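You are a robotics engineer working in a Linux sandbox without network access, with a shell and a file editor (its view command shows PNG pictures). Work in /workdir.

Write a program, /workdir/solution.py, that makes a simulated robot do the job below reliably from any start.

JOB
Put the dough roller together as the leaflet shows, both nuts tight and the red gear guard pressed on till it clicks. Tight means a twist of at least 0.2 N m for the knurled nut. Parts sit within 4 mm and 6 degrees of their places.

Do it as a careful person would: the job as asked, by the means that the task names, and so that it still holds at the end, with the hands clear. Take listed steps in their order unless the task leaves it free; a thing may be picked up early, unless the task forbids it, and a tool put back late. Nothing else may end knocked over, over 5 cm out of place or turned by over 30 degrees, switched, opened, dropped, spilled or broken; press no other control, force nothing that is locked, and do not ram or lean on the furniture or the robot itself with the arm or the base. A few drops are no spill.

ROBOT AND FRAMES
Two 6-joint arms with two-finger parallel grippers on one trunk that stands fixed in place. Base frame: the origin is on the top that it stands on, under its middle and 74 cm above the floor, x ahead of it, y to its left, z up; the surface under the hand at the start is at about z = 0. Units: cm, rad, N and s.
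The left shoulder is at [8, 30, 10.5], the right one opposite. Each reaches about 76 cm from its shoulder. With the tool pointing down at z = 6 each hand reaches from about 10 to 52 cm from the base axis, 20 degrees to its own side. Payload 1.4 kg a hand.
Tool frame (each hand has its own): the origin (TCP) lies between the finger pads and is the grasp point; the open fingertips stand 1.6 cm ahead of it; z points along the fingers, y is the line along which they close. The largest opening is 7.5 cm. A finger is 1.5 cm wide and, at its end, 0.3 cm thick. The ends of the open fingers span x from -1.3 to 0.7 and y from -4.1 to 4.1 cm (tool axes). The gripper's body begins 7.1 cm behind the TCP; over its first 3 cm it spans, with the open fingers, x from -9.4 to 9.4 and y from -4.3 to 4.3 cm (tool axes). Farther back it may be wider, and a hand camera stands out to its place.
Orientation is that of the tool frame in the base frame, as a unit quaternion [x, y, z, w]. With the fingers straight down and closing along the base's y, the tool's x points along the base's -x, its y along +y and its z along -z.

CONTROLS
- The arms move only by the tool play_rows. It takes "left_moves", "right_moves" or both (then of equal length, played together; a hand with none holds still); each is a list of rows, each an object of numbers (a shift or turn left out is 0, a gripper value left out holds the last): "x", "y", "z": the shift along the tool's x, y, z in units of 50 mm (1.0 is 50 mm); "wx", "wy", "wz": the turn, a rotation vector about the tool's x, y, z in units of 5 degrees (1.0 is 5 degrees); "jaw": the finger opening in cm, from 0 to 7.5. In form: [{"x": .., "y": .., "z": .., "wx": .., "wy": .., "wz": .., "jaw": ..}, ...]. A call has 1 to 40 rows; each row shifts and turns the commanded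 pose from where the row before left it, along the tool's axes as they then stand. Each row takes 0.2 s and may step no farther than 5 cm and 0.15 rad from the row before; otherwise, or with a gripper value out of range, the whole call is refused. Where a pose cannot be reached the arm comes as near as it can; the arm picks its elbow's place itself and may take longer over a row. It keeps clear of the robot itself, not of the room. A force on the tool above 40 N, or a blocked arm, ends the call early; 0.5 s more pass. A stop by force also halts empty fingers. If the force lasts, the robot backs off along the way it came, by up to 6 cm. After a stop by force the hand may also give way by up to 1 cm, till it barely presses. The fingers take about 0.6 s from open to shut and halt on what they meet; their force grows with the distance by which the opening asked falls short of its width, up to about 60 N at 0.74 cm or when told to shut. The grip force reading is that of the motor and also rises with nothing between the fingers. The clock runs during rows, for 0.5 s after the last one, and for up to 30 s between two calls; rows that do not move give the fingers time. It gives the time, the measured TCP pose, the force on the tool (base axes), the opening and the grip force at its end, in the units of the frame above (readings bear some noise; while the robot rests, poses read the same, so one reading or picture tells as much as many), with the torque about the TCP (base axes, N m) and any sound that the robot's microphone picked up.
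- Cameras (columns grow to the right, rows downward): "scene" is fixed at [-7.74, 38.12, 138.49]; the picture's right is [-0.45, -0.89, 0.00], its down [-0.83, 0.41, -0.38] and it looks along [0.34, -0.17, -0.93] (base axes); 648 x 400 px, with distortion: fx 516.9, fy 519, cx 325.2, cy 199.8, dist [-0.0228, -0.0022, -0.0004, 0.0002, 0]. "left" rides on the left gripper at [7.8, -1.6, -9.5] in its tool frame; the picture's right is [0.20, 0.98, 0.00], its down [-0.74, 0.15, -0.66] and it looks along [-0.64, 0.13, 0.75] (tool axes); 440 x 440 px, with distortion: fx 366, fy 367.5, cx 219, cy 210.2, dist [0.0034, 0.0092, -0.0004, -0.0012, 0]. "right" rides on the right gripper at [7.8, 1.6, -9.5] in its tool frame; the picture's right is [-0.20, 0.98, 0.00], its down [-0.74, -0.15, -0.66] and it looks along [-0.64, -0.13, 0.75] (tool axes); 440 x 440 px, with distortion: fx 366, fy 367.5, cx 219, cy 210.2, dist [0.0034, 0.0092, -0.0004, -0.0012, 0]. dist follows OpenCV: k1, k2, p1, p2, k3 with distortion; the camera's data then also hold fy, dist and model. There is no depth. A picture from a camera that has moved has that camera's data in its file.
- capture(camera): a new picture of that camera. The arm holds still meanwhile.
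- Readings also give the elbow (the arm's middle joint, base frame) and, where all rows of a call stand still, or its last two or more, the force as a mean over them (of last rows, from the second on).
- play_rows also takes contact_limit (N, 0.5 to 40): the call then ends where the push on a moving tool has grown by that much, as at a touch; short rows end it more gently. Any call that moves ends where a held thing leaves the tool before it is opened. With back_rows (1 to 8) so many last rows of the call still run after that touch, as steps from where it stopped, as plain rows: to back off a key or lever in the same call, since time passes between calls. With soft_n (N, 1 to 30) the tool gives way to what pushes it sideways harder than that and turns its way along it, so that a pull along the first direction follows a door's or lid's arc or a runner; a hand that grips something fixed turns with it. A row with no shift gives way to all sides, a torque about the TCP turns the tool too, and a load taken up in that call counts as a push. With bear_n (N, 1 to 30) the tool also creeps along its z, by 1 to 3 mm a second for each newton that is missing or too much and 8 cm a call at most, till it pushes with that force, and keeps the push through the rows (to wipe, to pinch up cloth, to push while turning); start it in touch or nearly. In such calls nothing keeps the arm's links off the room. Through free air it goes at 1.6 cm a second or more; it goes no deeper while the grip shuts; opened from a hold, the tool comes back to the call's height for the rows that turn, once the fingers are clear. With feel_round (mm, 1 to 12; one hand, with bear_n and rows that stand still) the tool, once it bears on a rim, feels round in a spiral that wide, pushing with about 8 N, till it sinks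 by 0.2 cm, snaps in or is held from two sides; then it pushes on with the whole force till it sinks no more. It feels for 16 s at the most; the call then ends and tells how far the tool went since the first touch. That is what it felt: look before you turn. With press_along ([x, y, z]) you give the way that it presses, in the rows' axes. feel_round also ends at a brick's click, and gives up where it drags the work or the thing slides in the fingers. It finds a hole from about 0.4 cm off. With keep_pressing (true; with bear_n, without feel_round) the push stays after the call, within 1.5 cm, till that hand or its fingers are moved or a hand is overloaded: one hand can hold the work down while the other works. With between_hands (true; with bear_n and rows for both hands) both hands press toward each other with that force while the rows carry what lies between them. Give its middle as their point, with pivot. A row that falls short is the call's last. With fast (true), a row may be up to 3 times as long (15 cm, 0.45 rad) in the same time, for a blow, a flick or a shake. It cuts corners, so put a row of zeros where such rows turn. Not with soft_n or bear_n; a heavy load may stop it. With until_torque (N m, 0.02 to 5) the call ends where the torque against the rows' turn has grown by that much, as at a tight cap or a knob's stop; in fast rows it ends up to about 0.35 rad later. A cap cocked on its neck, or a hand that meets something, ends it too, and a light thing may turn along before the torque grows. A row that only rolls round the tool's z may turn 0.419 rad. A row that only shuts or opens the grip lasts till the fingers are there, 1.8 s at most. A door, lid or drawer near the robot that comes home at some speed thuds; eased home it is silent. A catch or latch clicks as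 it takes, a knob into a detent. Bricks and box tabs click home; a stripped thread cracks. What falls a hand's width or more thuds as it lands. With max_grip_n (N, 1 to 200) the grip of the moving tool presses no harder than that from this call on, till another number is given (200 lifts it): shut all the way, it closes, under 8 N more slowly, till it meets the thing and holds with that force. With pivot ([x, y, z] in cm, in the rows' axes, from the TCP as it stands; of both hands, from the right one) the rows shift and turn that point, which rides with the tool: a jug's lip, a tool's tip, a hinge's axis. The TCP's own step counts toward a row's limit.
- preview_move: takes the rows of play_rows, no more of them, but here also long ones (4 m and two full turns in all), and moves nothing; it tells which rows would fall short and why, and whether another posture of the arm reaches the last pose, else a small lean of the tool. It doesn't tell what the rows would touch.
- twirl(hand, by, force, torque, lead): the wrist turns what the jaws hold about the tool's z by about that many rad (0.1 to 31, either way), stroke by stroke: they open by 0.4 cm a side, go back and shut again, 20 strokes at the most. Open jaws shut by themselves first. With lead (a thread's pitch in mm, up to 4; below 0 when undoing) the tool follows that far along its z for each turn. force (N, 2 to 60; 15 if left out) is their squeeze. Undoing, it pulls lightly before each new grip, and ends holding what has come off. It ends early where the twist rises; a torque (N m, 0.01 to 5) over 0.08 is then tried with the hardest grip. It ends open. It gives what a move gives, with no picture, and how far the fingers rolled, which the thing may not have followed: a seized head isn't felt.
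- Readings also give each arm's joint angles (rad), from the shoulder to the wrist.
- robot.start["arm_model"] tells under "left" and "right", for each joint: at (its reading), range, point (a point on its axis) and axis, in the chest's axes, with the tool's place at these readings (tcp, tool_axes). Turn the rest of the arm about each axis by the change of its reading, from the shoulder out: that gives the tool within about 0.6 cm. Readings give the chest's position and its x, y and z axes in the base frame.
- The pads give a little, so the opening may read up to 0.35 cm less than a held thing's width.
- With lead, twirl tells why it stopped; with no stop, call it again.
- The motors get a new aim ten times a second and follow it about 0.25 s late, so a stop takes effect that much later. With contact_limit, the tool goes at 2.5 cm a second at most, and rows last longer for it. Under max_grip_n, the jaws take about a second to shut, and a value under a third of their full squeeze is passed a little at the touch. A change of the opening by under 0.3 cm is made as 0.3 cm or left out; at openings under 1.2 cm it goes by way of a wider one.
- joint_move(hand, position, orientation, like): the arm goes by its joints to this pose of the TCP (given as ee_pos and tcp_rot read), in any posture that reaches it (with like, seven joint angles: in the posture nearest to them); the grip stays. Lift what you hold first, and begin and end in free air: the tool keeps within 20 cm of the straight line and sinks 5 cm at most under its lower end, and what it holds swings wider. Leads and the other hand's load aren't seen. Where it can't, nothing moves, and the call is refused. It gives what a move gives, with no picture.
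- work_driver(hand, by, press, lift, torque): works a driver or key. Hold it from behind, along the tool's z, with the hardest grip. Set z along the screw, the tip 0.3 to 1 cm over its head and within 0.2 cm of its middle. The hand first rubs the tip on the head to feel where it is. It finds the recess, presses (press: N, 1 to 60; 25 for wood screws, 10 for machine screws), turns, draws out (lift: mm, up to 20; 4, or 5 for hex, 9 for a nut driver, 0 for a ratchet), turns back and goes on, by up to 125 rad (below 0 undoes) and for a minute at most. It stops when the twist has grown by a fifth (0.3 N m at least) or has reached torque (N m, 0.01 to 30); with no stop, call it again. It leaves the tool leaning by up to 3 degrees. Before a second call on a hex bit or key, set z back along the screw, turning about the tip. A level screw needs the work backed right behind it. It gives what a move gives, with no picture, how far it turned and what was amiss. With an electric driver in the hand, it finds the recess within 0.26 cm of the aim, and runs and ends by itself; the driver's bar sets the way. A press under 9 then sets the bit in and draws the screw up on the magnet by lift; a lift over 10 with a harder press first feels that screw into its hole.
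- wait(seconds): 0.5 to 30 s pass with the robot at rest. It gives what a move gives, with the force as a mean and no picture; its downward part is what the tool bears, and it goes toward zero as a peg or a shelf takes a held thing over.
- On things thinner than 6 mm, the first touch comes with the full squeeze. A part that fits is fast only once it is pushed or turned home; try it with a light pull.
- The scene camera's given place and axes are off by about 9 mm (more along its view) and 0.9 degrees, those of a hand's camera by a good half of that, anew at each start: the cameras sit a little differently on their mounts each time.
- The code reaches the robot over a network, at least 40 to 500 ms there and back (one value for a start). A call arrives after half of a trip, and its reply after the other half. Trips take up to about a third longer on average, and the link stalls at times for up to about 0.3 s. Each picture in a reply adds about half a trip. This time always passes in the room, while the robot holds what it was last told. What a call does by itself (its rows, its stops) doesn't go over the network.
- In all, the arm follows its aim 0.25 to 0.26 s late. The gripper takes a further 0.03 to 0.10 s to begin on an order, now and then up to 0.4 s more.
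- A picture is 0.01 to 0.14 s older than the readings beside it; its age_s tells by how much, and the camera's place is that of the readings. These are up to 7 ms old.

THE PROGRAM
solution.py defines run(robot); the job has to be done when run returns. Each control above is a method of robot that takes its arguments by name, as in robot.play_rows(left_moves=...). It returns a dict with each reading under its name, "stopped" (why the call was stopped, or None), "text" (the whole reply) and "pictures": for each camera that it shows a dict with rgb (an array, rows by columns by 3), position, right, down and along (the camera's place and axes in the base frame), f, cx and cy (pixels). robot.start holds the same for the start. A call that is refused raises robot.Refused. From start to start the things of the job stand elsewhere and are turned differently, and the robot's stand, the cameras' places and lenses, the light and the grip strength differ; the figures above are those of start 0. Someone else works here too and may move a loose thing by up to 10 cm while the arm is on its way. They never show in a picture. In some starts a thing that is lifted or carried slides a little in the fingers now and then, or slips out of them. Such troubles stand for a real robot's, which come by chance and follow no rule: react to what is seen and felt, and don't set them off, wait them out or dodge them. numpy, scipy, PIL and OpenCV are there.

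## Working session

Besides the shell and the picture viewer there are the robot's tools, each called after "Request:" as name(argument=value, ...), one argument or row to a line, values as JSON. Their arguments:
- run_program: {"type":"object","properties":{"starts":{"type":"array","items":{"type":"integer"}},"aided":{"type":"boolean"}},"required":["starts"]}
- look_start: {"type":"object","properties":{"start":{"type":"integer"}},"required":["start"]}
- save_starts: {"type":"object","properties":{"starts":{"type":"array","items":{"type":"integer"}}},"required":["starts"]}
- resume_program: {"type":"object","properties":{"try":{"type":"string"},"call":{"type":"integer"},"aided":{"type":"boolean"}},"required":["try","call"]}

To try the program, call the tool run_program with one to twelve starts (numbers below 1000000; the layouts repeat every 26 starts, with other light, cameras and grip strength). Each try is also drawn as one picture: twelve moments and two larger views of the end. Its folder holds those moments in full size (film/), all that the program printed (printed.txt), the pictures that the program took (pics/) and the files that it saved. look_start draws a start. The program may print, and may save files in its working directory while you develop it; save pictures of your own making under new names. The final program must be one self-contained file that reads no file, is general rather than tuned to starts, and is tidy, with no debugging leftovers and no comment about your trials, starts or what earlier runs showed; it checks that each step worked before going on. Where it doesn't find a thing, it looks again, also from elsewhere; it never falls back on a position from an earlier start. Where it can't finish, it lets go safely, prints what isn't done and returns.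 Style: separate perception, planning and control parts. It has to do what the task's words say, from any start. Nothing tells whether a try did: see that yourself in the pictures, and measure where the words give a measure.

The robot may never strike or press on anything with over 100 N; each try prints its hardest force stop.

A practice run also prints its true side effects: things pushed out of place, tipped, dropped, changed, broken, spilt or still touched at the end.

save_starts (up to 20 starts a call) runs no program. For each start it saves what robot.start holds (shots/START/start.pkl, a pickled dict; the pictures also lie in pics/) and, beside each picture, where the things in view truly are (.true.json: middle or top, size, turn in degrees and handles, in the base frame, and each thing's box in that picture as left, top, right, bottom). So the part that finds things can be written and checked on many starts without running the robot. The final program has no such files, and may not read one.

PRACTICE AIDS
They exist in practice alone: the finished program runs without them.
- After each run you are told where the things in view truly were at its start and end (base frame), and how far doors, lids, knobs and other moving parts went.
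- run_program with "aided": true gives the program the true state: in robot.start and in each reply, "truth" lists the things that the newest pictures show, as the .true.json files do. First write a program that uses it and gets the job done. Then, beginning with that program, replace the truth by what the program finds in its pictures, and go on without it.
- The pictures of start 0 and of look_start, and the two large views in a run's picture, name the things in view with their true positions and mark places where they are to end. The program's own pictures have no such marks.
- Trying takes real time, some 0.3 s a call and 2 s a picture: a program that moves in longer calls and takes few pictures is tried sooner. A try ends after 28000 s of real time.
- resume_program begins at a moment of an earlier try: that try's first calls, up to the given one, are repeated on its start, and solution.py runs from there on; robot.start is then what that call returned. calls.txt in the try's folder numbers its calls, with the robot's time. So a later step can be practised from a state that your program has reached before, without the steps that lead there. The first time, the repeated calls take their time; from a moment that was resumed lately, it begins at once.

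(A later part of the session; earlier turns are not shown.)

```bash
cd /workdir; sed -n 60,215p runs/048_start2016/log.txt
```

```text
  #44 r {'max_grip_n': 200}  [41.64, -13.65, 1.76] F [-1.3, 0.1, -0.4] M [0.03, -0.06, -0.02] o 2.36 
  #45 felt miss [-0.36 -0.25 -0.87] [ 0.4  0.3 -1.2]
  #46 held True 0.63/234 [   0.31   -0.05    1.99 -115.41 -115.64   21.58]
  #47 r {} STOP:row 4 (right hand): the held thing left the tool [43.17, -15.04, 10.36] F [0.4, 0.1, 0.1] M [-0.03, 0.02, 0.02] o 0.0 
  #47 DROP short bearing [ 43.9 -15.1   8.6 105.1  12. ] in frame [-17.7 -10.7   8.6 -13.8  12. ]
Setback: the short bearing slipped out of the fingers
  #47 free_hands False
SAVED 49 t98 cpu 26
  #52 frame r 0.66/1156 [ 26.   -4.9  -0.  118.6   0.1]
  #54 frame r 0.64/1083 [ 26.   -4.8   0.  118.9   0. ]
  #56 recognise cap True 0.62/243  [ 49.6  -9.1  -0.1 125.6   0.5] 
  #56 recognise short bearing True 0.68/472  [ 43.  -14.2  -0.2 107.5   1.4] 
== #56 t112 carry short bearing right cost 3.5 final from [ 43.  -14.2  -0.2 107.5   1.4] to [ 29.4 -11.1   4.5 118.8   0. ] grip [  0.    0.4   2.  116.4 116.4 -20.5] 2.4
  #58 thing short bearing True 0.62/442 [ 43.  -14.1  -0.1 108.    0.9]
  #61 r {'max_grip_n': 200}  [42.66, -14.14, 1.89] F [0.7, 0.5, 1.8] M [-0.05, 0.06, 0.02] o 2.36 
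  #62 felt miss [-0.41 -0.17 -0.95] [ 0.5 -0.1 -1.4]
  #63 held True 0.60/235 [   0.33   -0.04    2.12 -115.44 -115.94   21.38]
  #65 held True 0.66/228 [   0.33   -0.04    2.12 -115.44 -115.94   21.38]
     off z11.6 [0.09 0.04 1.48] 0.7deg frame 0.72/355 F [ 0.3  0.6 -0.2]
  #67 held True 0.66/232 [   0.33   -0.04    2.12 -115.44 -115.94   21.38]
     off z11.6 [-0.01 -0.06  0.29] 0.2deg frame 0.72/357 F [0.7 1.  1. ]
  #68 tap 
  #69 held True 0.65/196 [   0.49    0.01    1.95 -115.65 -116.16   21.5 ]
     off z4.5 [0.06 0.06 6.01] 0.9deg frame 0.73/366 F [0.5 0.3 0.3]
  #70 r {'contact_limit': 8} STOP:row 17 (right hand): touch [29.32, -11.3, 6.43] F [0.6, 0.0, -0.3] M [-0.03, 0.04, 0.03] o 2.36 
  #71 felt miss [0.02 0.11 0.5 ] [ 0.1 -0.4  4.5]
  #72 held True 0.64/87 [   0.49    0.01    1.95 -115.65 -116.16   21.5 ]
     off z4.5 [ 0.01 -0.07  0.01] 0.5deg frame 0.71/369 F [ 0.1 -0.4  4.5]
  #75 frame r 0.69/467 [ 26.1  -4.9   0.  118.7   0.1]
  #75 thing short bearing True 0.61/208 [ 29.8 -11.    4.4 118.8   0.4]
     off_seat [-0.02 -0.33 -0.16 -0.32 -0.33  0.06]
SAVED 75 t145 cpu 34
  #78 recognise short bearing True 0.63/506  [ 13.3 -42.8  -0.  131.6   1.4] 
== #78 t156 carry short bearing right cost 3.6 final from [ 13.3 -42.8  -0.  -48.4   1.4] to [ 22.6   1.3   4.5 118.8   0. ] grip [  0.    0.4   2.  116.4 116.4 -20.5] 2.4
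  #80 thing short bearing True 0.68/443 [ 13.1 -43.    0.  -48.6   2. ]
  #83 r {'max_grip_n': 200}  [13.5, -42.49, 1.82] F [-1.1, 1.1, 1.7] M [-0.05, -0.06, 0.05] o 2.36 
  #84 felt miss [-0.17  0.23 -0.4 ] [ 0.   0.1 -1.7]
  #85 held True 0.65/227 [   0.27   -0.05    1.98 -115.74 -116.2    20.42]
  #87 held True 0.63/226 [   0.27   -0.05    1.98 -115.74 -116.2    20.42]
     off z11.6 [-0.24  0.14  1.24] 0.6deg frame 0.74/510 F [ 0.3  0.7 -0.1]
  #89 held True 0.66/226 [   0.27   -0.05    1.98 -115.74 -116.2    20.42]
     off z11.6 [-0.01  0.03 -0.13] 0.4deg frame 0.74/458 F [-0.4  1.4  0. ]
  #90 tap 
  #91 held True 0.70/194 [   0.46   -0.01    1.8  -115.16 -115.67   21.89]
     off z4.5 [0.06 0.08 6.17] 0.8deg frame 0.74/438 F [0.4 0.  0. ]
  #92 r {'contact_limit': 8} STOP:row 17 (right hand): touch [22.51, 1.22, 6.5] F [0.5, 1.3, -0.2] M [-0.06, 0.02, 0.01] o 2.36 
  #93 felt miss [-0.02  0.07  0.65] [0.9 0.1 5.5]
  #94 held True 0.56/105 [   0.46   -0.01    1.8  -115.16 -115.67   21.89]
     off z4.5 [-0.04 -0.07  0.14] 0.5deg frame 0.70/512 F [0.9 0.1 5.5]
  #97 frame r 0.68/570 [ 26.1  -4.8   0.1 118.8   0. ]
  #97 thing short bearing True 0.54/214 [ 22.2   1.3   5.  118.8   0.8]
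     off_seat [ 0.01  0.45  0.35  0.77 -0.22  0.05]
  #99 frame r 0.68/604 [ 26.1  -4.8   0.  119.    0.2]
  #99 thing short bearing True 0.63/344 [ 22.8   1.5   4.5 118.2   0.6]
     off_seat [ 0.03 -0.09 -0.01 -0.51 -0.29 -0.77]
SAVED 99 t198 cpu 43
  #103 frame l 0.56/1079 [ 26.1  -4.8   0.  118.8   0. ]
  #105 frame l 0.59/1119 [ 26.1  -4.8   0.  118.9   0.1]
  #107 frame l 0.61/1134 [ 26.1  -4.8   0.1 118.9   0. ]
  #109 recognise roll rest False 0.38/599 UNFACED [38.6 23.8  0.  79.7  0. ] 
  #109 recognise plain roll True 0.55/623  [ 34.   25.1   4.6 -99.5   0.4] 
== #109 t222 carry plain roll left cost 3.0 final from [ 34.   25.1   4.6 -99.5   0.4] to [ 26.1  -4.8   6.1 118.8  15. ] grip [  0.2   0.    0.7 179.3   0.  -15.7] 4.0
  #111 thing plain roll True 0.61/280 [ 34.2  25.6   4.3 -98.7   0.4]
  #114 l {'max_grip_n': 200}  [34.52, 25.26, 4.77] F [0.0, -1.5, 1.6] M [0.21, 0.0, 0.03] o 3.95 
  #115 felt miss [-0.37  0.18 -1.14] [-1.5 -0.4 -6.3]
  #116 held True 0.51/280 [  0.33   0.01   0.48 179.32  -0.09 -15.6 ]
  #118 held True 0.47/279 [  0.33   0.01   0.48 179.32  -0.09 -15.6 ]
     off z12.4 [-0.13  0.54  0.99] 0.4deg frame 0.66/227 F [-1.4  1.4 -5.5]
  #120 held True 0.45/283 [  0.33   0.01   0.48 179.32  -0.09 -15.6 ]
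     off z12.4 [ 0.   -0.05 -0.58] 1.1deg frame 0.60/209 F [-1.8  0.7 -5. ]
  #122 held True 0.68/252 [   0.57    0.      0.41 -179.42   -0.35   14.23]
     off z12.4 [ 0.13 -0.04  0.14] 1.2deg frame 0.62/205 F [-1.6  2.7 -5.7]
  #123 tap 
  #124 held True 0.70/252 [   0.57    0.      0.41 -179.42   -0.35   14.23]
     off z9.1 [-0.02 -0.03  2.35] 0.4deg frame 0.65/201 F [ 0.4 -1.5 -3.7]
  #126 held True 0.77/254 [   0.57    0.      0.41 -179.42   -0.35   14.23]
     off z9.1 [-0.07 -0.06  0.1 ] 0.3deg frame 0.59/207 F [ 1.7 -3.  -3.5]
  #127 held True 0.79/254 [   0.57    0.      0.41 -179.42   -0.35   14.23]
     off z9.1 [-0.07 -0.07  0.11] 0.3deg frame 0.57/211 F [ 1.7 -3.  -3.5]
  #128 tap 
  #129 held True 0.77/234 [   0.57    0.      0.41 -179.42   -0.35   14.23]
     off z6.1 [ 0.04 -0.15  2.17] 0.3deg frame 0.60/198 F [ 2.4 -5.1 -3.9]
  #130 l {'contact_limit': 8} STOP:row 7 (left hand): touch [26.87, -4.09, 7.22] F [-1.6, 1.3, 0.6] M [-0.36, -0.26, -0.03] o 3.95 
  #131 l {'contact_limit': 8} STOP:row 3 (left hand): touch [26.89, -4.1, 7.15] F [-3.1, 3.1, -2.2] M [-0.2, -0.29, 0.0] o 3.95 
  #132 held True 0.75/160 [   0.57    0.      0.41 -179.42   -0.35   14.23]
     off z6.1 [ 0.1  -0.04  0.75] 1.1deg frame 0.62/232 F [-3.1  3.1 -2.2]
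  #133 tap 
  #134 held True 0.74/186 [   0.57    0.      0.41 -179.42   -0.35   14.23]
     off z6.1 [-0.01  0.01  0.9 ] 0.3deg frame 0.63/235 F [-1.8  0.9  4.6]
  #135 tap 0.6
  #136 held True 0.75/186 [   0.57    0.      0.41 -179.42   -0.35   14.23]
     off z6.1 [-0.   -0.08  0.83] 0.7deg frame 0.64/234 F [-3.7  3.9  1. ]
  #137 tap 
  #138 held True 0.76/191 [   0.57    0.      0.41 -179.42   -0.35   14.23]
     off z6.1 [-0.06 -0.04  0.89] 0.6deg frame 0.62/238 F [-1.2  0.3  4.2]
  #139 tap 
  #140 held True 0.75/192 [   0.57    0.      0.41 -179.42   -0.35   14.23]
     off z6.1 [0.04 0.04 0.99] 0.4deg frame 0.61/237 F [-3.3  0.4  4.7]
  #141 tap 0.6
  #142 held True 0.76/185 [   0.57    0.      0.41 -179.42   -0.35   14.23]
     off z6.1 [ 0.02 -0.14  0.8 ] 0.8deg frame 0.65/240 F [-1.8  1.5  1.8]
  #143 tap 
  #144 held True 0.75/199 [   0.57    0.      0.41 -179.42   -0.35   14.23]
     off z6.1 [-0.02 -0.11  1.05] 0.4deg frame 0.63/234 F [-2.3 -0.1  3.7]
  #145 tap 
  #146 held True 0.76/198 [   0.57    0.      0.41 -179.42   -0.35   14.23]
     off z6.1 [-0.07 -0.13  0.96] 0.3deg frame 0.62/234 F [-2.4  1.3  3.4]
  #147 tap 0.6
  #148 held True 0.75/182 [   0.57    0.      0.41 -179.42   -0.35   14.23]
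     off z6.1 [ 0.03 -0.1   0.86] 0.8deg frame 0.62/234 F [-1.8  2.   2.2]
  #149 tap 
  #150 held True 0.67/172 [   0.57    0.      0.41 -179.42   -0.35   14.23]
     off z6.1 [-0.04  0.06  0.82] 0.6deg frame 0.63/236 F [-1.4 -0.2  4. ]
  #151 tap 
  #152 held True 0.74/184 [   0.56    0.01    0.43 -179.45   -0.27   13.91]
     off z6.1 [-0.    0.09  0.94] 0.5deg frame 0.62/232 F [-2.  -1.8  3.9]
  #153 tap 0.6
  #154 held True 0.63/186 [   0.56    0.01    0.43 -179.45   -0.27   13.91]
     off z6.1 [-0.    0.1   0.84] 0.7deg frame 0.65/236 F [-3.1  1.5  3. ]
  #155 tap 
  #156 held True 0.66/159 [   0.56    0.01    0.43 -179.45   -0.27   13.91]
     off z6.1 [-0.1   0.12  0.72] 0.7deg frame 0.61/234 F [-3.3  4.7  1.6]
  #157 tap 
  #158 held True 0.65/166 [   0.56    0.01    0.43 -179.45   -0.27   13.91]
     off z6.1 [0.   0.1  0.77] 0.5deg frame 0.63/235 F [-0.8 -1.4  4.1]
  #159 tap 0.6
  #160 held True 0.66/178 [   0.56    0.01    0.43 -179.45   -0.27   13.91]
     off z6.1 [-0.05  0.14  0.8 ] 0.5deg frame 0.65/235 F [-2.3  1.7  2.1]
  #161 tap 
  #162 held True 0.71/171 [   0.56    0.01    0.43 -179.45   -0.27   13.91]
     off z6.1 [-0.01  0.04  0.73] 0.8deg frame 0.64/234 F [-1.8 -1.9  5.1]
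  #163 felt miss [ 0.3  -0.1  -1.17] [ 0.   0.9 -5.6]
Setback: the plain roll does not go in
  #164 free_hands False
  #166 held True 0.69/253 [   0.56    0.01    0.43 -179.45   -0.27   13.91]
  #168 held True 0.63/254 [   0.55    0.01    0.46 -179.47   -0.26   13.62]
  #170 l {'contact_limit': 6} STOP:row 2 (left hand): touch [46.92, 40.89, 2.33] F [-0.2, 0.1, -0.5] M [-0.01, -0.12, 0.0] o 3.95 
  #171 l {'contact_limit': 6} STOP:row 2 (left hand): touch [46.93, 40.8, 2.36] F [4.4, 1.5, 1.2] M [-0.07, -0.02, 0.0] o 3.95 
SAVED 174 t385 cpu 65
  #177 frame l 0.60/1262 [ 26.1  -4.8  -0.1 118.8   0.1]
  #179 frame l 0.60/1243 [ 26.2  -4.8   0.1 119.    0.1]
  #181 recognise plain roll True 0.50/608  [ 45.3  41.9   1.8 179.4   1.8] 
== #181 t400 carry plain roll left cost 3.8 final from [ 45.3  41.9   1.8 179.4   1.8] to [ 26.1  -4.8   6.1 118.9   0. ] grip [  1.4   0.    0.7 179.3   0.  -15.7] 4.0
  #183 thing plain roll False 0.42/394 [ 45.3  41.9   1.8 179.4   1.8]
  #183 thing plain roll False 0.42/394 [ 45.3  41.9   1.8 179.4   1.8]
Setback: the plain roll is not where the hand expects it
  #183 free_hands False
SAVED 185 t410 cpu 69
  #188 recognise plain roll True 0.49/642  [ 45.4  41.7   1.9 177.9   1.3] 
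== #188 t417 carry plain roll left cost 4.5 final from [ 45.4  41.7   1.9 177.9   1.3] to [ 26.1  -4.8   6.1 118.9   0. ] grip [ -0.8   0.    0.8 177.3   0.  -31.3] 4.0
  #190 thing plain roll True 0.57/219 [ 45.9  41.6   1.9 178.6   1.1]
  #192 felt miss [0.36 0.13 0.44] [-0.1  0.1  3.1]
  #193 felt miss [0.33 0.12 0.42] [1.1 0.6 4.7]
  #194 felt miss [0.25 0.09 0.38] [2.3 0.4 6.2]
  #194 settle miss [0.25 0.09 0.38] (12,) [2.3 0.4 6.2]
  #195 l {'max_grip_n': 200}  [47.39, 40.6, 2.48] F [-1.8, 0.1, 3.0] M [0.01, -0.2, -0.01] o 3.95 
```

```bash
cd /workdir; cat src/l_handler.py
```

```text
# ======================================================================================
# Control: handling the parts
# ======================================================================================

SEATED, ASTRAY = 0.42, 0.7
PLATE_SEATED, PLATE_ON_PINS = 0.65, 1.1
NUT_SQUEEZE, NUT_TWIST = 40, 0.33
CLIP_FORCES = (24, 26, 28, 30)
# Where each try aims, counted from where the pictures put the hole.
PROBES = ring(np.vstack([np.zeros((4, 2)), circle((0, 0), 0.16, 5)[[0, 2, 4, 1, 3]], circle((0, 0), -0.28, 7)[[0, 2, 4, 6, 1, 3, 5]]]), 2, 0)


class Handler:
    """Picks parts up, puts them down, fits them to the frame and makes them fast."""

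    def __init__(self, world, arms, sight):
        self.world, self.arms, self.sight = world, arms, sight

    def hover(self, side, thing, grip):
        """Brings the open fingers over a part, and follows it until a picture shows it where it was thought to be.
        Returns the tool's pose for the grip."""
        for _ in range(3):
            thought = thing.pose @ grip.pose
            self.arms.travel_to(side, backed_off(thought), widest_opening(self.world, side, thing, thought, grip.width))
            gone = self.sight.is_gone(side, thing)
            T, thing.exact = thing.pose @ grip.pose, False
            if gone:
                break
            if distance(thought, T)[0] < 1.5:
                if has_room(self.world, side, T, [thing]):
                    return T
                break
        raise Setback('the %s is not where the hand expects it' % thing.kind.name)

    def pick(self, hop):
        world, arms, side, grip, thing = self.world, self.arms, hop.side, hop.grip, hop.thing
        thing.pose = hop.start
        T, opening = self.hover(side, thing, grip), world.openings[side]
        arms.settle(side, arms.within_reach(side, backed_off(T, APPROACH - 0.3)))
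        miss = arms.settle(side, arms.within_reach(side, T), 12)
        sunk = np.clip((world.tool(side) - T)[2, 3], 0, max(0, -thing.lowest))
        T = shifted(T, UP * sunk)
        if miss - sunk > 0.6:
            raise Setback('the fingers do not get round the %s' % thing.kind.name)
        if not arms.shut_on(side, grip.width):
            arms.set_jaw(side, opening)
            raise Setback('the fingers missed the %s' % thing.kind.name)
        self.sight.overview.forget(thing)
        play = step_to(world.tool(side), T) * [1, 0, 1, 0, 1, 0]
        world.holds[side], thing.exact = Hold(thing, nudged(np.eye(4), play) @ inv(grip.pose), grip.width), True
        self.lift(side)
        if not self.sight.held_in(self.sight.look(side)):
            raise Setback('the %s does not sit well between the fingers' % thing.kind.name)

    def lift(self, side):
        """Lifts the held part clear of everything. If it does not come, lets go of it where it is."""
        thing = self.world.holds[side].thing
        T = self.arms.within_reach(side, shifted(self.world.tool(side), UP * lift_to_clear(self.world, thing)))
        if not self.arms.feel_to(side, T, 20):
            self.let_go(side)
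            raise Setback('the %s does not come up' % thing.kind.name)

    def let_go(self, side):
        """Opens the fingers and draws them up clear of the part."""
        self.arms.unload(side)
        hold, self.world.holds[side] = self.world.holds[side], None
        hold.thing.exact = False
        self.sight.overview.forget(hold.thing)
        self.arms.set_jaw(side, opened(hold.width, TIGHT_GAP))
        tips = apply(self.world.tool(side), fingers(3.0).corners)[:, 2].min()
        self.arms.rise(side, np.clip(hold.thing.extent[:, 2].max() - tips + 1, 2.2, 8))

    def put_down(self, side, place):
        hold = self.world.holds[side]
        self.arms.travel_to(side, shifted(place @ inv(hold.pose), UP * APPROACH))
        self.sight.held_in(self.sight.look(side))
        self.arms.glide(side, self.arms.within_reach(side, shifted(place @ inv(hold.pose), UP * 0.8)))
        self.lower(side, 2.1)

    def lower(self, side, depth, limit=6):
        """Lowers the held part until it bears on something, and lets go of it."""
        thing = self.world.holds[side].thing
        self.arms.feel_to(side, self.arms.within_reach(side, shifted(self.world.tool(side), -UP * depth)), limit, 0.25)
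        self.world.strayed[thing.kind] = thing.middle
        self.let_go(side)

    def misplacement(self, side, place):
        """Looks at the held part and the frame. Returns how the part is off a place in the frame's axes, as a shift
        and an angle, and the tool's pose that puts it there."""
        picture, hold = self.sight.look(side), self.world.holds[side]
        self.sight.held_in(picture)
        frame, place = self.sight.frame_in(picture), shifted(place, hold.bias)
        T = self.arms.within_reach(side, frame @ place @ inv(hold.pose), (frame @ place)[:3, 3])
        return (inv(frame) @ hold.thing.pose - place)[:3, 3], distance(self.world.tool(side), T)[1], T

    def line_up(self, side, place):
        """Brings the held part to a free place in the frame's axes. Returns the tool's pose for that."""
        for _ in range(4):
            shift, angle, T = self.misplacement(side, place)
            if np.linalg.norm(shift[:2]) < 0.3 and abs(shift[2]) < 0.5 and angle < 1.2 * DEG:
                break
            self.arms.glide(side, T)
        return T

    def rejudge_distance(self, side, height):
        """A plate that bears on its pins but seems to stand higher is farther from the camera than it seems.
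        Takes that into account, and returns whether it makes a difference."""
        hold = self.world.holds[side]
        change = np.clip(hold.bias[2] + height - PLATE_ON_PINS, 0, 0.7) - hold.bias[2]
        if hold.thing.kind is not PLATE or abs(change) < 0.2:
            return False
        sight = (inv(self.world.frame.pose) @ self.world.tool(side))[:3, :3] @ unit((self.sight.mounts[side] - hold.pose)[:3, 3] * [1, 0, 1])
        hold.bias = (hold.bias[2] + change) * np.r_[sight[:2] / max(sight[2], 0.6), 1]
        return True

    def insert(self, side, start, place, overshoot):
        """Moves the held part from a free place in the frame's axes into a narrow one. Friction leaves the hand off its aim
        by the same amount whenever it comes the same way, so the miss of one try is made good in the next."""
        world, arms, hold, aim = self.world, self.arms, self.world.holds[side], None
        lead = (start - place)[:3, 3]
        back, way = unit(lead), -world.frame.pose[:3, :3] @ unit(lead)
        for attempt, probe in enumerate(PROBES):
            if aim is None:
                aim, length, held = self.line_up(side, start), np.linalg.norm(lead), hold.pose
            if not has_room(world, side, world.frame.pose @ shifted(place, 0.25 * back) @ inv(hold.pose)):
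                raise Setback('the %s has shifted too far in the fingers' % hold.thing.kind.name)
            stir = 0.6 * (attempt % 3 == 2)
            stopped = arms.tap(side, shifted(aim, probe), way, 1.15, stir)
            shift, angle, T = self.misplacement(side, place)
            if SEATED < shift @ back < length - 0.65 and np.linalg.norm(np.cross(shift, back)) < ASTRAY:
                arms.feel_to(side, shifted(T, way * overshoot), 8, 0.4)
                shift, angle, T = self.misplacement(side, place)
            left, (slid, swung) = shift @ back, distance(held, hold.pose)
            seated = left < (PLATE_SEATED - hold.bias[2] / 2 if hold.thing.kind is PLATE else SEATED)
            if np.linalg.norm(np.cross(shift, back)) > ASTRAY or not seated and (slid > 0.5 or max(swung, angle) > 3.5 * DEG):
                arms.feel_to(side, arms.within_reach(side, shifted(world.tool(side), way * (left - np.linalg.norm(lead)))), 15)
                aim = None
            elif seated:
                return
            elif not stopped and self.rejudge_distance(side, left):
                aim = None
            elif left < length - 0.65:
                length = left + 0.4
                aim = arms.within_reach(side, shifted(T, -way * length))
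            elif not stir:
                here, there = hold.thing.pose, shifted(T @ hold.pose, probe - way * left)
                aim = shifted(turned(aim, here[:3, 3], yaw_of(there @ inv(here))), (there - here)[:3, 3])
        raise Setback('the %s does not go in' % hold.thing.kind.name)

    def clip_on(self, side, seat):
        """Sets the held part right over its clip and presses it down until it clicks."""
        hold, above, forces = self.world.holds[side], shifted(seat, 0.35 * UP), list(CLIP_FORCES)
        aim = shifted(self.misplacement(side, above)[2], 0.35 * UP)
        for attempt in range(12):
            self.arms.tap(side, aim, -UP, 0.35)
            shift, angle, T = self.misplacement(side, above)
            if np.abs(shift[:2]).max() > ASTRAY or not forces:
                break
            aim = self.arms.within_reach(side, shifted(T, UP * shift[2]) @ inv(self.world.tool(side)) @ aim, hold.thing.pose[:3, 3])
            ready = np.abs(shift[:2]).max() < 0.13 and angle < 1.5 * DEG
            if shift[2] < 0.8 and (ready or attempt % 3 == 2) and self.arms.press_to_click(side, forces.pop(0)):
                return
        raise Setback('the %s does not click' % hold.thing.kind.name)

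    def fit(self, hop):
        """Brings the held part along its way to its seat, and lets go of it there."""
        world, side, step, hold = self.world, hop.side, hop.step, self.world.holds[hop.side]
        seat = step.kind.twin_nearest(step.seat, inv(world.frame.pose) @ hop.goal)
        entries = [world.frame.pose @ shifted(seat, step.way[0] + UP * extra) @ inv(hold.pose) for extra in (1.2, 0.7, 0.2)]
        self.arms.travel_to(side, next((T for T in entries if self.arms.reaches(side, T)), entries[-1]))
        passed = []
        try:
            for start, end in step.legs:
                passed.append(shifted(seat, start))
                self.insert(side, passed[-1], shifted(seat, end), 0.5 * (start is step.way[-1] and step.kind is not GUARD))
            if step.kind is NUT:
                self.start_thread(side, shifted(seat, UP * step.catch))
            elif step.kind is GUARD:
                self.clip_on(side, seat)
        except Setback:
            for place in passed[::-1] if world.holds[side] else ():
                self.arms.feel_to(side, self.arms.within_reach(side, world.frame.pose @ place @ inv(hold.pose)), 15)
            raise
        world.set_in(step, hop.thing)
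        self.let_go(side)

    def start_thread(self, side, place):
        """Gives the held nut, which sits on its stud's smooth tip, its first turn. Turns it back if it has not stayed on."""
        world, T = self.world, self.misplacement(side, place)[2]
        tools, fine = circling(world, side, world.holds[side].thing, T, (T @ world.holds[side].pose)[:3, 3])
        tools = tools[:np.r_[True, fine[1:], False].argmin()]
        self.arms.through(side, pose(-0.7 * UP) @ np.array([T, T, *tools]), pressing=True)
        shift = self.misplacement(side, place)[0]
        if shift[2] > SEATED + 0.2 or np.linalg.norm(shift[:2]) > ASTRAY:
            self.arms.through(side, pose(max(shift[2], 0) * UP) @ tools[::-1])
            raise Setback('the nut has come off its stud')

    def tighten(self, side, step, stroke):
        """Turns a nut down, stroke by stroke, until it has reached its seat and its twist stops a stroke at once."""
        world, arms, nut, opening = self.world, self.arms, self.world.seated[step], opened(NUT_WIDTH, TIGHT_GAP + 0.2)
        arms.travel_to(side, backed_off(pose(nut.pose[:3, 3]) @ stroke[0], 2.2), opening)
        for _ in range(10 * 60 // len(stroke)):
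            arms.glide(side, pose(nut.pose[:3, 3]) @ stroke[0])
            off = self.sight.off_seat(side, step, nut)
            if off is not None:
                world.slack[step] = np.clip(off[2, 3], 0, step.catch + 0.2)
            world.refresh()
            tools = pose(nut.pose[:3, 3]) @ stroke
            if not arms.shut_on(side, NUT_WIDTH, NUT_SQUEEZE):
                arms.set_jaw(side, opening, max_grip_n=200)
                world.lose(world.unseat(step))
                raise Lost('the nut is not on its stud')
            try:
                stopped = arms.through(side, tools[1:], until_torque=NUT_TWIST)
                reached = np.argmin([distance(T, world.tool(side))[1] for T in tools])
            finally:
                arms.set_jaw(side, opening, max_grip_n=200)
            if stopped and reached < 5 and world.slack[step] < 0.3:
                del world.slack[step]
                return arms.rise(side, APPROACH)
            arms.through(side, tools[reached::-1])
        raise Setback('the nut does not get tight')
```

```bash
cd /workdir; cat src/m_job.py src/k_scout.py
```

```text
# ======================================================================================
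# The job
# ======================================================================================

class Job:
    """Works through the leaflet. After a setback it frees the hands, takes stock and goes on from what it then knows."""

    MOST_TRIES, MOST_SETBACKS = 80, 30

    def __init__(self, robot):
        self.world = World()
        self.arms = Arms(robot, self.world)
        self.sight = Sight(robot, self.world, self.arms)
        self.scout = Scout(self.world, self.arms, self.sight)
        self.handler = Handler(self.world, self.arms, self.sight)
        self.failed = []

    def steps_due(self):
        """What is left of the first stage that is not done."""
        return next(filter(None, ([step for step in stage if not self.world.is_done(step)] for stage in STAGES)), [])

    def dislike(self, kind, side, grip):
        """A change of arms costs a little; a grip like one that has failed costs more."""
        alike = [distance(twin @ hop.grip.pose, grip.pose) for hop in self.failed if hop.thing.kind is kind and hop.side == side
                 for twin in kind.twins[:1]]
        return 0.8 * (side != self.scout.working) + sum(2.0 * np.exp(-shift - turn / (20 * DEG)) for shift, turn in alike)

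    def plan(self, things, aside=False):
        return best_hop([GripPlanner(self.world, thing, step, functools.partial(self.dislike, thing.kind), aside)
                         for thing in things for step in self.world.open_steps(thing.kind)])

    def next_hop(self, kind):
        """The next carry toward putting a part of this kind on the frame, with that part or one in the way."""
        world, scout = self.world, self.scout
        thing = about_to_be_shut_in(world) or scout.find(kind)
        things, aside = [thing] if thing else world.loose(kind), False
        for _ in range(3):
            if not things:
                return None
            hop = self.plan(things, aside)
            thing = hop.thing if hop else min(things, key=lambda thing: thing.exact)
            scout.inspect(thing, hop)
            hop = self.plan([thing], aside)
            in_the_way = lying_on(world, thing) or (None if hop else crowding(world, thing))
            if not in_the_way:
                if hop and (hop.cost < GripPlanner.DEAD_END or aside or thing.kind is not kind):
                    return hop
                break
            things, aside = [in_the_way], in_the_way.kind is not kind
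        raise Setback('no way to bring the %s to its place' % thing.kind.name)

    def carry(self, hop):
        self.scout.take_over(hop.side)
        pushed = False
        try:
            self.handler.pick(hop)
            if hop.final:
                pushed = True
                self.handler.fit(hop)
                self.scout.confirm(hop.side, hop.step)
                pushed = hop.step.kind is GUARD
            else:
                self.handler.put_down(hop.side, hop.goal)
        except Setback as setback:
            if not isinstance(setback, Lost):
                self.failed.append(hop)
            raise
        finally:
            if pushed:
                self.world.calibration.doubt_frame()

    def tighten(self, step):
        strokes = {side: longest_stroke(self.world, side, self.world.seated[step]) for side in SIDES}
        side = max(SIDES, key=lambda side: len(strokes[side]) * (1.5 if side == self.scout.working else 1))
        if len(strokes[side]) < 8:
            raise Setback('no room to turn the nut')
        self.scout.take_over(side)
        self.handler.tighten(side, step, strokes[side])

    def advance(self):
        """Tightens one nut or carries one part."""
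        steps = self.steps_due()
        self.scout.take_stock()
        self.scout.find(FRAME)
        for step in steps:
            if step in self.world.slack:
                return self.tighten(step)
        if hop := self.next_hop(steps[0].kind):
            self.carry(hop)

    def free_hands(self, anyhow):
        """Puts down what is held on a free spot, or, if it has to be done anyhow, where it is. Then draws the arms back."""
        for side, hold in self.world.holds.items():
            if hold and anyhow:
                self.handler.lower(side, hold.thing.lowest + 1, 15)
            elif hold:
                self.handler.lift(side)
                self.sight.held_in(self.sight.look(side))
                hop = self.plan([hold.thing], aside=True)
                if not hop:
                    raise Setback('no free spot for the %s' % hold.thing.kind.name)
                self.handler.put_down(side, hop.goal)
            elif side == self.scout.working:
                self.arms.rise(side, APPROACH)
        self.scout.stand_back()

    def goes_through(self, action, *arguments):
        try:
            action(*arguments)
            return True
        except Exception as trouble:
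            print('Setback:', trouble)
            self.world.setbacks += 1
            return False

    def attempt(self, action):
        """Returns whether the action went through. If it did not, the hands are freed for what comes next."""
        if self.goes_through(action):
            return True
        any(self.goes_through(self.free_hands, anyhow) for anyhow in (False, False, False, True, True))
        return False

    def run(self):
        any(self.attempt(self.scout.survey) for _ in range(3))
        for _ in range(self.MOST_TRIES):
            if self.steps_due() and self.world.setbacks < self.MOST_SETBACKS and not any(self.world.holds.values()):
                self.attempt(self.advance)
        self.attempt(self.scout.stand_back)
        undone = [step.kind.name for stage in STAGES for step in stage if not self.world.is_done(step)]
        print('Not done: ' + ', '.join(undone) if undone else 'The dough roller is assembled.')


def run(robot):
    Job(robot).run()


# ======================================================================================
# Control: looking for things
# ======================================================================================

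SURVEY_ANGLES = (65 * DEG, 20 * DEG, 105 * DEG)


def sits(step, off):
    """Whether a part with this pose in its seat's axes is in its place. A nut may be anywhere on its stud, and for
    the guard its click is the finer proof."""
    corners, scale = step.kind.shape.corners, 2.5 if step.kind is GUARD else 1
    moved = apply(off, corners) - corners - UP * np.clip(off[2, 3], 0, STUD_TOP - step.seat[2, 3]) * (step.kind is NUT)
    return np.linalg.norm(moved.mean(0)) < 0.45 * scale and np.linalg.norm(moved, axis=1).max() < 0.75 * scale


class Scout:
    """Moves the arms so that the cameras show what is needed. One arm works at a time, while the other is parked."""

    def __init__(self, world, arms, sight):
        self.world, self.arms, self.sight, self.overview = world, arms, sight, sight.overview
        self.working, self.searched = None, collections.defaultdict(collections.Counter)

    def stand_back(self, outward=SURVEY_ANGLES[0]):
        for side in sorted(SIDES, key=lambda side: side != self.working):
            self.arms.park(side, outward)

    def take_stock(self):
        self.sight.overlook()
        self.overview.take_stock()

    def survey(self):
        """Finds what is on the table, moving the arms out of the fixed camera's way."""
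        self.overview.take_stock()
        for side in SIDES:
            self.arms.rise(side, max(0, 20 - self.world.tool(side)[2, 3]))
        for angle in SURVEY_ANGLES:
            self.stand_back(angle)
            self.world.things.clear()
            self.take_stock()
            if not any(kind.grips or kind is FRAME for kind in self.world.missing()):
                break

    def view(self, points, sides, used=(), near=None):
        """Brings the camera of one of these arms to where it shows some points, away from the postures used before.
        Returns that arm's side, or None."""
        world, least = self.world, max(19, 1.3 * np.linalg.norm(np.ptp(points, axis=0)))
        options = [(side, least + np.array(more)) for side in sides for more in ((0, 10), (10, 25))]
        options += [(side, ranges) for ranges in ((17, least + 3), (45, 75)) for side in sides]
        for side, ranges in options:
            close_to = near if near is not None and side == sides[0] else world.postures[side]
            posture = viewpoint(world, side, self.sight.mounts[side], points, ranges, used, close_to)
            if posture is not None and side != self.working:
                self.take_over(side)
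                return self.view(points, [side], used, close_to)
            if posture is not None:
                self.arms.park(other_side(side))
                self.arms.travel(side, posture, FULL_OPENING)
                return side
        return None

    def views(self, points, sides, count, near=None):
        """Goes to one view of some points after the other, and yields the side of the arm that has it."""
        used = []
        while len(used) < count and (side := self.view(points, sides, used, near)):
            used.append(self.world.postures[side])
            yield side

    def nearer_first(self, point):
        return sorted(SIDES, key=lambda side: np.linalg.norm(point - shoulder(side)))

    def take_over(self, side):
        """Lets an arm work. The first time, and when the frame may have moved, it looks at the frame from a few places."""
        self.arms.park(other_side(side))
        self.working, frame, calibration = side, self.world.frame, self.world.calibration
        for _ in self.views(frame.middle[None], [side], 7) if frame and not calibration.is_sound(side) else ():
            self.sight.frame_in(self.sight.look(side))
            if calibration.is_sound(side):
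                break

    def inspect(self, thing, hop):
        """Measures a loose part closely, from near the grip that is planned, until a view bears out what was thought before."""
        side, seen, faced = hop.side if hop else self.nearer_first(thing.middle)[0], [], False
        self.take_over(side)
        near = eased(self.world, side, backed_off(hop.start @ hop.grip.pose, 7)) if hop else None
        for count, viewer in enumerate(self.views(thing.extent, [side, other_side(side)], 5 if thing.kind is GUARD else 3, near)):
            T, plain = self.sight.recognise_around(viewer, thing)
            if T is not None:
                seen.append(thing.pose)
                thing.pose, thing.exact, faced = T, True, faced or plain
            if T is not None and faced and any(thing.kind.lie_alike(T, earlier) for earlier in seen) or count and not seen:
                break
        if not seen:
            self.overview.refuted.append(thing)
            self.overview.forget(thing)
            self.world.lose(thing)
            raise Lost('the %s is not where it was' % thing.kind.name)

    def confirm(self, side, step):
        """Checks that the part that has just been let go sits in its place."""
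        thing, seen = self.world.seated[step], None
        for viewer in itertools.chain([side], self.views(thing.extent, [side, other_side(side)], 2)):
            off = self.sight.off_seat(viewer, step, thing)
            if off is not None:
                if sits(step, off):
                    return
                seen = off
        self.world.unseat(step)
        if seen is None:
            self.world.lose(thing)
            raise Lost('the %s is not to be seen on the frame' % thing.kind.name)
        thing.pose = self.world.seat(step) @ seen
        raise Setback('the %s does not sit in its place' % thing.kind.name)

    def find(self, kind):
        """Sees to it that a loose thing of this kind is known: by the fixed camera if it can, or else by the hands' cameras.
        Returns None or, if it is nowhere to be seen, a plate under which it may lie."""
        world = self.world
        for angle in SURVEY_ANGLES:
            if not world.loose(kind):
                self.stand_back(angle)
                self.take_stock()
        if world.loose(kind) or self.hunt(kind):
            return None
        self.overview.refuted.clear()
        for plate in world.loose(PLATE):
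            self.inspect(plate, None)
        raised = [plate for plate in world.loose(PLATE) if plate.middle[2] > 1.2 and kind.grips]
        if not raised:
            raise Setback('no %s is to be found' % kind.name)
        return max(raised, key=lambda plate: lifted_gaps(plate, world.things, [0])[0])

    def found_seated(self, step):
        """Looks whether a part that has gone astray has ended up in its place after all."""
        world, thing = self.world, Thing(step.kind, self.world.seat(step))
        for side in self.views(thing.extent, self.nearer_first(thing.middle), 2):
            off = self.sight.off_seat(side, step, thing, 0.5)
            if off is not None:
                thing.pose = world.seat(step) @ off
                world.things.append(thing)
                if sits(step, off) and step.kind is not GUARD:
                    world.set_in(step, thing)
                return True
        return False

    def found_on_base(self, kind):
        """Looks whether a small part that has gone astray has fallen on the frame's base, on either side of the rolls."""
        for s in BOTH if kind in SMALL_PARTS else ():
            points = apply(self.world.frame.pose, [(x, 4.5 * s, BASE_TOP + 0.5) for x in (-4.5, 0, 4.5, 11)])
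            for side in self.views(points, self.nearer_first(points[1]), 2):
                self.sight.search_with(side, on_base=True)
                if self.world.loose(kind):
                    return True
        return False

    def hunt(self, kind):
        """Looks over the table with the hands' cameras: first where the fixed one cannot see, and where the part was lost."""
        world, spots = self.world, self.world.spots
        doubt = np.where(self.overview.shows(spots), 0.1, 1.0)
        if kind in world.strayed:
            near_frame = world.frame and np.linalg.norm((world.strayed[kind] - world.frame.middle)[:2]) < 20
            if near_frame and (any(map(self.found_seated, world.open_steps(kind))) or self.found_on_base(kind)):
                return True
            doubt *= 1 + 20 * np.exp(-np.linalg.norm((spots - world.strayed[kind])[:, :2], axis=1) / 8)
        close, searched = cKDTree(spots).query_ball_point(spots, 7), self.searched[kind]
        for _ in range(8):
            left = doubt * 0.2 ** np.array([searched[tuple(spot)] for spot in spots])
            target = np.argmax([left[some].sum() for some in close])
            searched.update(map(tuple, spots[close[target]]))
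            if side := self.view(spots[target][None], self.nearer_first(spots[target])):
                searched.update(map(tuple, spots[self.sight.search_with(side)]))
                if world.loose(kind):
                    searched.clear()
                    return True
        return False
```

```bash
cd /workdir; grep -n "==\|Setback\|SAVED\|snap\|off_seat\|DROP" runs/048_start2017/log.txt | tail -40; ls runs/048_start2017/ov | tail -5; cat dev/st.py; sed -n 215,330p runs/048_start2016/log.txt | grep -n "==\|Setback\|frame l\|frame r\|off_seat"
```

```text
263:== #233 t413 tighten left 42
266:     off_seat [ 0.1  0.1  0.8 -0.   0.4]
273:     off_seat [ 0.1  0.2  0.8 -0.   0.6]
280:     off_seat [ 0.1  0.2  0.7 -0.   0.7]
287:     off_seat [ 0.1  0.2  0.6 -0.   0.6]
294:     off_seat [ 0.1  0.2  0.5 -0.   0.4]
301:     off_seat [ 0.1  0.2  0.5 -0.   0.4]
308:     off_seat [ 0.1  0.1  0.4 -0.   0.3]
315:     off_seat [0.1 0.2 0.4 0.  0.6]
322:     off_seat [ 0.1  0.2  0.3 -0.   0.5]
328:     off_seat [ 0.1  0.1  0.1 -0.   0.5]
332:SAVED 310 t633 cpu 75
334:== #313 t638 carry nut left cost 2.8 final from [ 32.2  49.1   0.2 -34.6   0.9] to [ 32.9  22.5  12.4 129.5   0. ] grip [  0.2   0.    2.1 179.3   0.  -15.7] 2.7
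352:     off_seat [ 0.  -0.1  0.6  0.   0.1]
353:SAVED 334 t674 cpu 81
354:== #335 t674 tighten left 42
357:     off_seat [ 0.  -0.   0.7 -0.   0.1]
364:     off_seat [ 0.  -0.   0.6  0.   0.2]
371:     off_seat [ 0.  -0.   0.5  0.   0.2]
378:     off_seat [ 0.  -0.   0.5 -0.   0.1]
385:     off_seat [ 0.  -0.   0.4 -0.   0. ]
392:     off_seat [ 0.  -0.   0.3 -0.   0.3]
399:     off_seat [ 0.  -0.   0.3 -0.   0.1]
406:     off_seat [ 0.  -0.   0.2  0.   0.2]
413:     off_seat [ 0.  -0.   0.1 -0.   0.3]
419:     off_seat [ 0.  -0.   0.1 -0.   0.2]
423:SAVED 412 t893 cpu 85
425:== #415 t900 carry guard left cost 6.0 final from [  18.7   54.4    0.4 -159.6    1.6] to [ 35.4  19.4   1.4 -90.5   0. ] grip [  0.8   0.   12.1 179.3   0.  -15.7] 5.6
450:  #442 l {}  [35.36, 17.78, 13.67] F [5.3, -1.3, 16.9] M [0.46, 1.3, -0.07] o 5.52 {'heard': 'snap'}
454:     off_seat [ 0.04  0.03  0.14  0.02  0.12 -0.36]
455:SAVED 446 t950 cpu 96
459:== #454 t969 carry plate left cost 4.6 final from [ 37.4 -17.2   0.8 -22.9   1. ] to [28.9 29.7  7.6 89.6  0. ] grip [ -5.6   1.4   2.4 116.4 116.4 -20.5] 0.4
475:     off_seat [-0.15  0.05  0.01 -0.81 -0.61 -0.46]
476:SAVED 473 t1001 cpu 106
487:== #495 t1054 carry plate left cost 7.9 final from [ 52.9  -5.6   2.4 -72.3   3.3] to [ 42.1  29.6   7.6 -90.3   0. ] grip [  -5.6    0.2    2.4 -109.2  109.2   31.3] 0.4
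587:Setback: the plate does not go in
594:SAVED 590 t1239 cpu 136
598:== #597 t1249 carry plate left cost 2.7 final from [  26.5   45.5    0.1 -143.6    1.9] to [42.1 29.4  7.6 89.2  0. ] grip [  5.6  -0.1   2.3 127.3 127.3   0. ] 0.4
618:     off_seat [-0.08 -0.07  0.12 -1.14  0.17  0.11]
620:SAVED 619 t1294 cpu 148
84.jpg
87.jpg
90.jpg
93.jpg
95.jpg
"""dev: load saved job states and pictures of a run (current src)"""
from lib import *
import re,copyreg
KINDS=[k for g in BY_SIZE for k in g]; FLAT=[s for g in STAGES for s in g]; STATIC=KINDS+FLAT+[g for k in KINDS for g in k.grips+k.turning]
class Loader(pickle.Unpickler):
    def persistent_load(s,i): return None if i=='spy' else STATIC[min(i,len(STATIC)-1)] if isinstance(i,int) else globals()[i[1:]]
    def find_class(s,m,n): return globals()[n] if n in globals() and m not in sys.modules else super().find_class(m,n)
def state(run,n=None):
    d=f'/workdir/runs/{run}/st/'; ns=sorted(int(f[:-4]) for f in os.listdir(d)); n=max(k for k in ns if n is None or k<=n)
    job=Loader(open(d+f'{n}.pkl','rb')).load(); o=job.sight.overview; o.tint=o.tint.astype(np.float32); return job
def picfile(run,n):
    caps=[int(l.split()[0]) for l in open(f'/workdir/runs/{run}/calls.txt') if 'capture' in l]
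    fs=[f for f in sorted(glob.glob(f'/workdir/runs/{run}/pics/*.png'),key=lambda f:int(os.path.basename(f).split('_')[0])) if not os.path.basename(f).startswith('000')]
    return fs[caps.index(n)]
def handpic(run,n,job,opening):
    f=picfile(run,n); p=loadpic(f); p.side=side=f[:-4].split('_')[-1]; S=job.sight
    p.read=p.pose@inv(S.given[side]); p.q=posture_for(side,p.read); p.pose=job.world.calibration.true_tool(side,p.q)@S.mounts[side]
    p.veil=p.silhouette(fingers(round(opening,1)).solids,inv(S.mounts[side]),3); p.veil[385:]=1
    return p
def nums(s): return np.array([float(x) for x in re.findall(r'-?\d+\.?\d*',s)])
def helds(run,name):
    """(call, hold pose, width) of the held pictures of a kind"""
    kind=None
    for l in open(f'/workdir/runs/{run}/log.txt'):
        if l.startswith('=='): kind=name in l and 'carry' in l; w=float(l.split()[-1]) if kind else 0
        elif kind and ' held True' in l:
            v=nums(l[l.index('['):]); yield int(l.split()[0][1:]),pose(v[:3],rot_of(np.radians(v[3:]))),w
def lies(T): return np.r_[T[:3,3],np.degrees([yaw_of(T),tilt_of(T)])].round(1)
80:Setback: the plain roll has shifted too far in the fingers
88:  #280 frame r 0.17/939 [ 26.   -4.8   0.  118.9   0. ]
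89:  #282 frame r 0.16/959 [ 26.   -4.8   0.  118.9   0. ]
90:  #284 frame r 0.16/1050 [ 26.   -4.8   0.  118.9   0. ]
91:  #286 frame r 0.14/855 [ 26.   -4.8   0.  118.9   0. ]
92:  #288 frame r 0.17/879 [ 26.   -4.8   0.  118.9   0. ]
93:  #290 frame r 0.16/722 [ 26.   -4.8   0.  118.9   0. ]
94:  #292 frame r 0.16/979 [ 26.   -4.8   0.  118.9   0. ]
96:== #294 t555 carry plain roll right cost 3.2 final from [ 50.4 -16.3   1.9  26.5   1. ] to [ 26.   -4.8   6.1 118.9  15. ] grip [ -0.2   0.    0.7   0.  170.    0. ] 4.0
97:  #296 frame r 0.16/941 [ 26.   -4.8   0.  118.9   0. ]
98:  #298 frame r 0.14/855 [ 26.   -4.8   0.  118.9   0. ]
99:  #300 frame r 0.13/765 [ 26.   -4.8   0.  118.9   0. ]
100:  #302 frame r 0.16/1013 [ 26.   -4.8   0.  118.9   0. ]
101:  #304 frame r 0.19/956 [ 26.   -4.8   0.  118.9   0. ]
102:  #306 frame r 0.26/789 [ 26.   -4.8   0.  118.9   0. ]
103:  #308 frame r 0.22/920 [ 26.   -4.8   0.  118.9   0. ]
```

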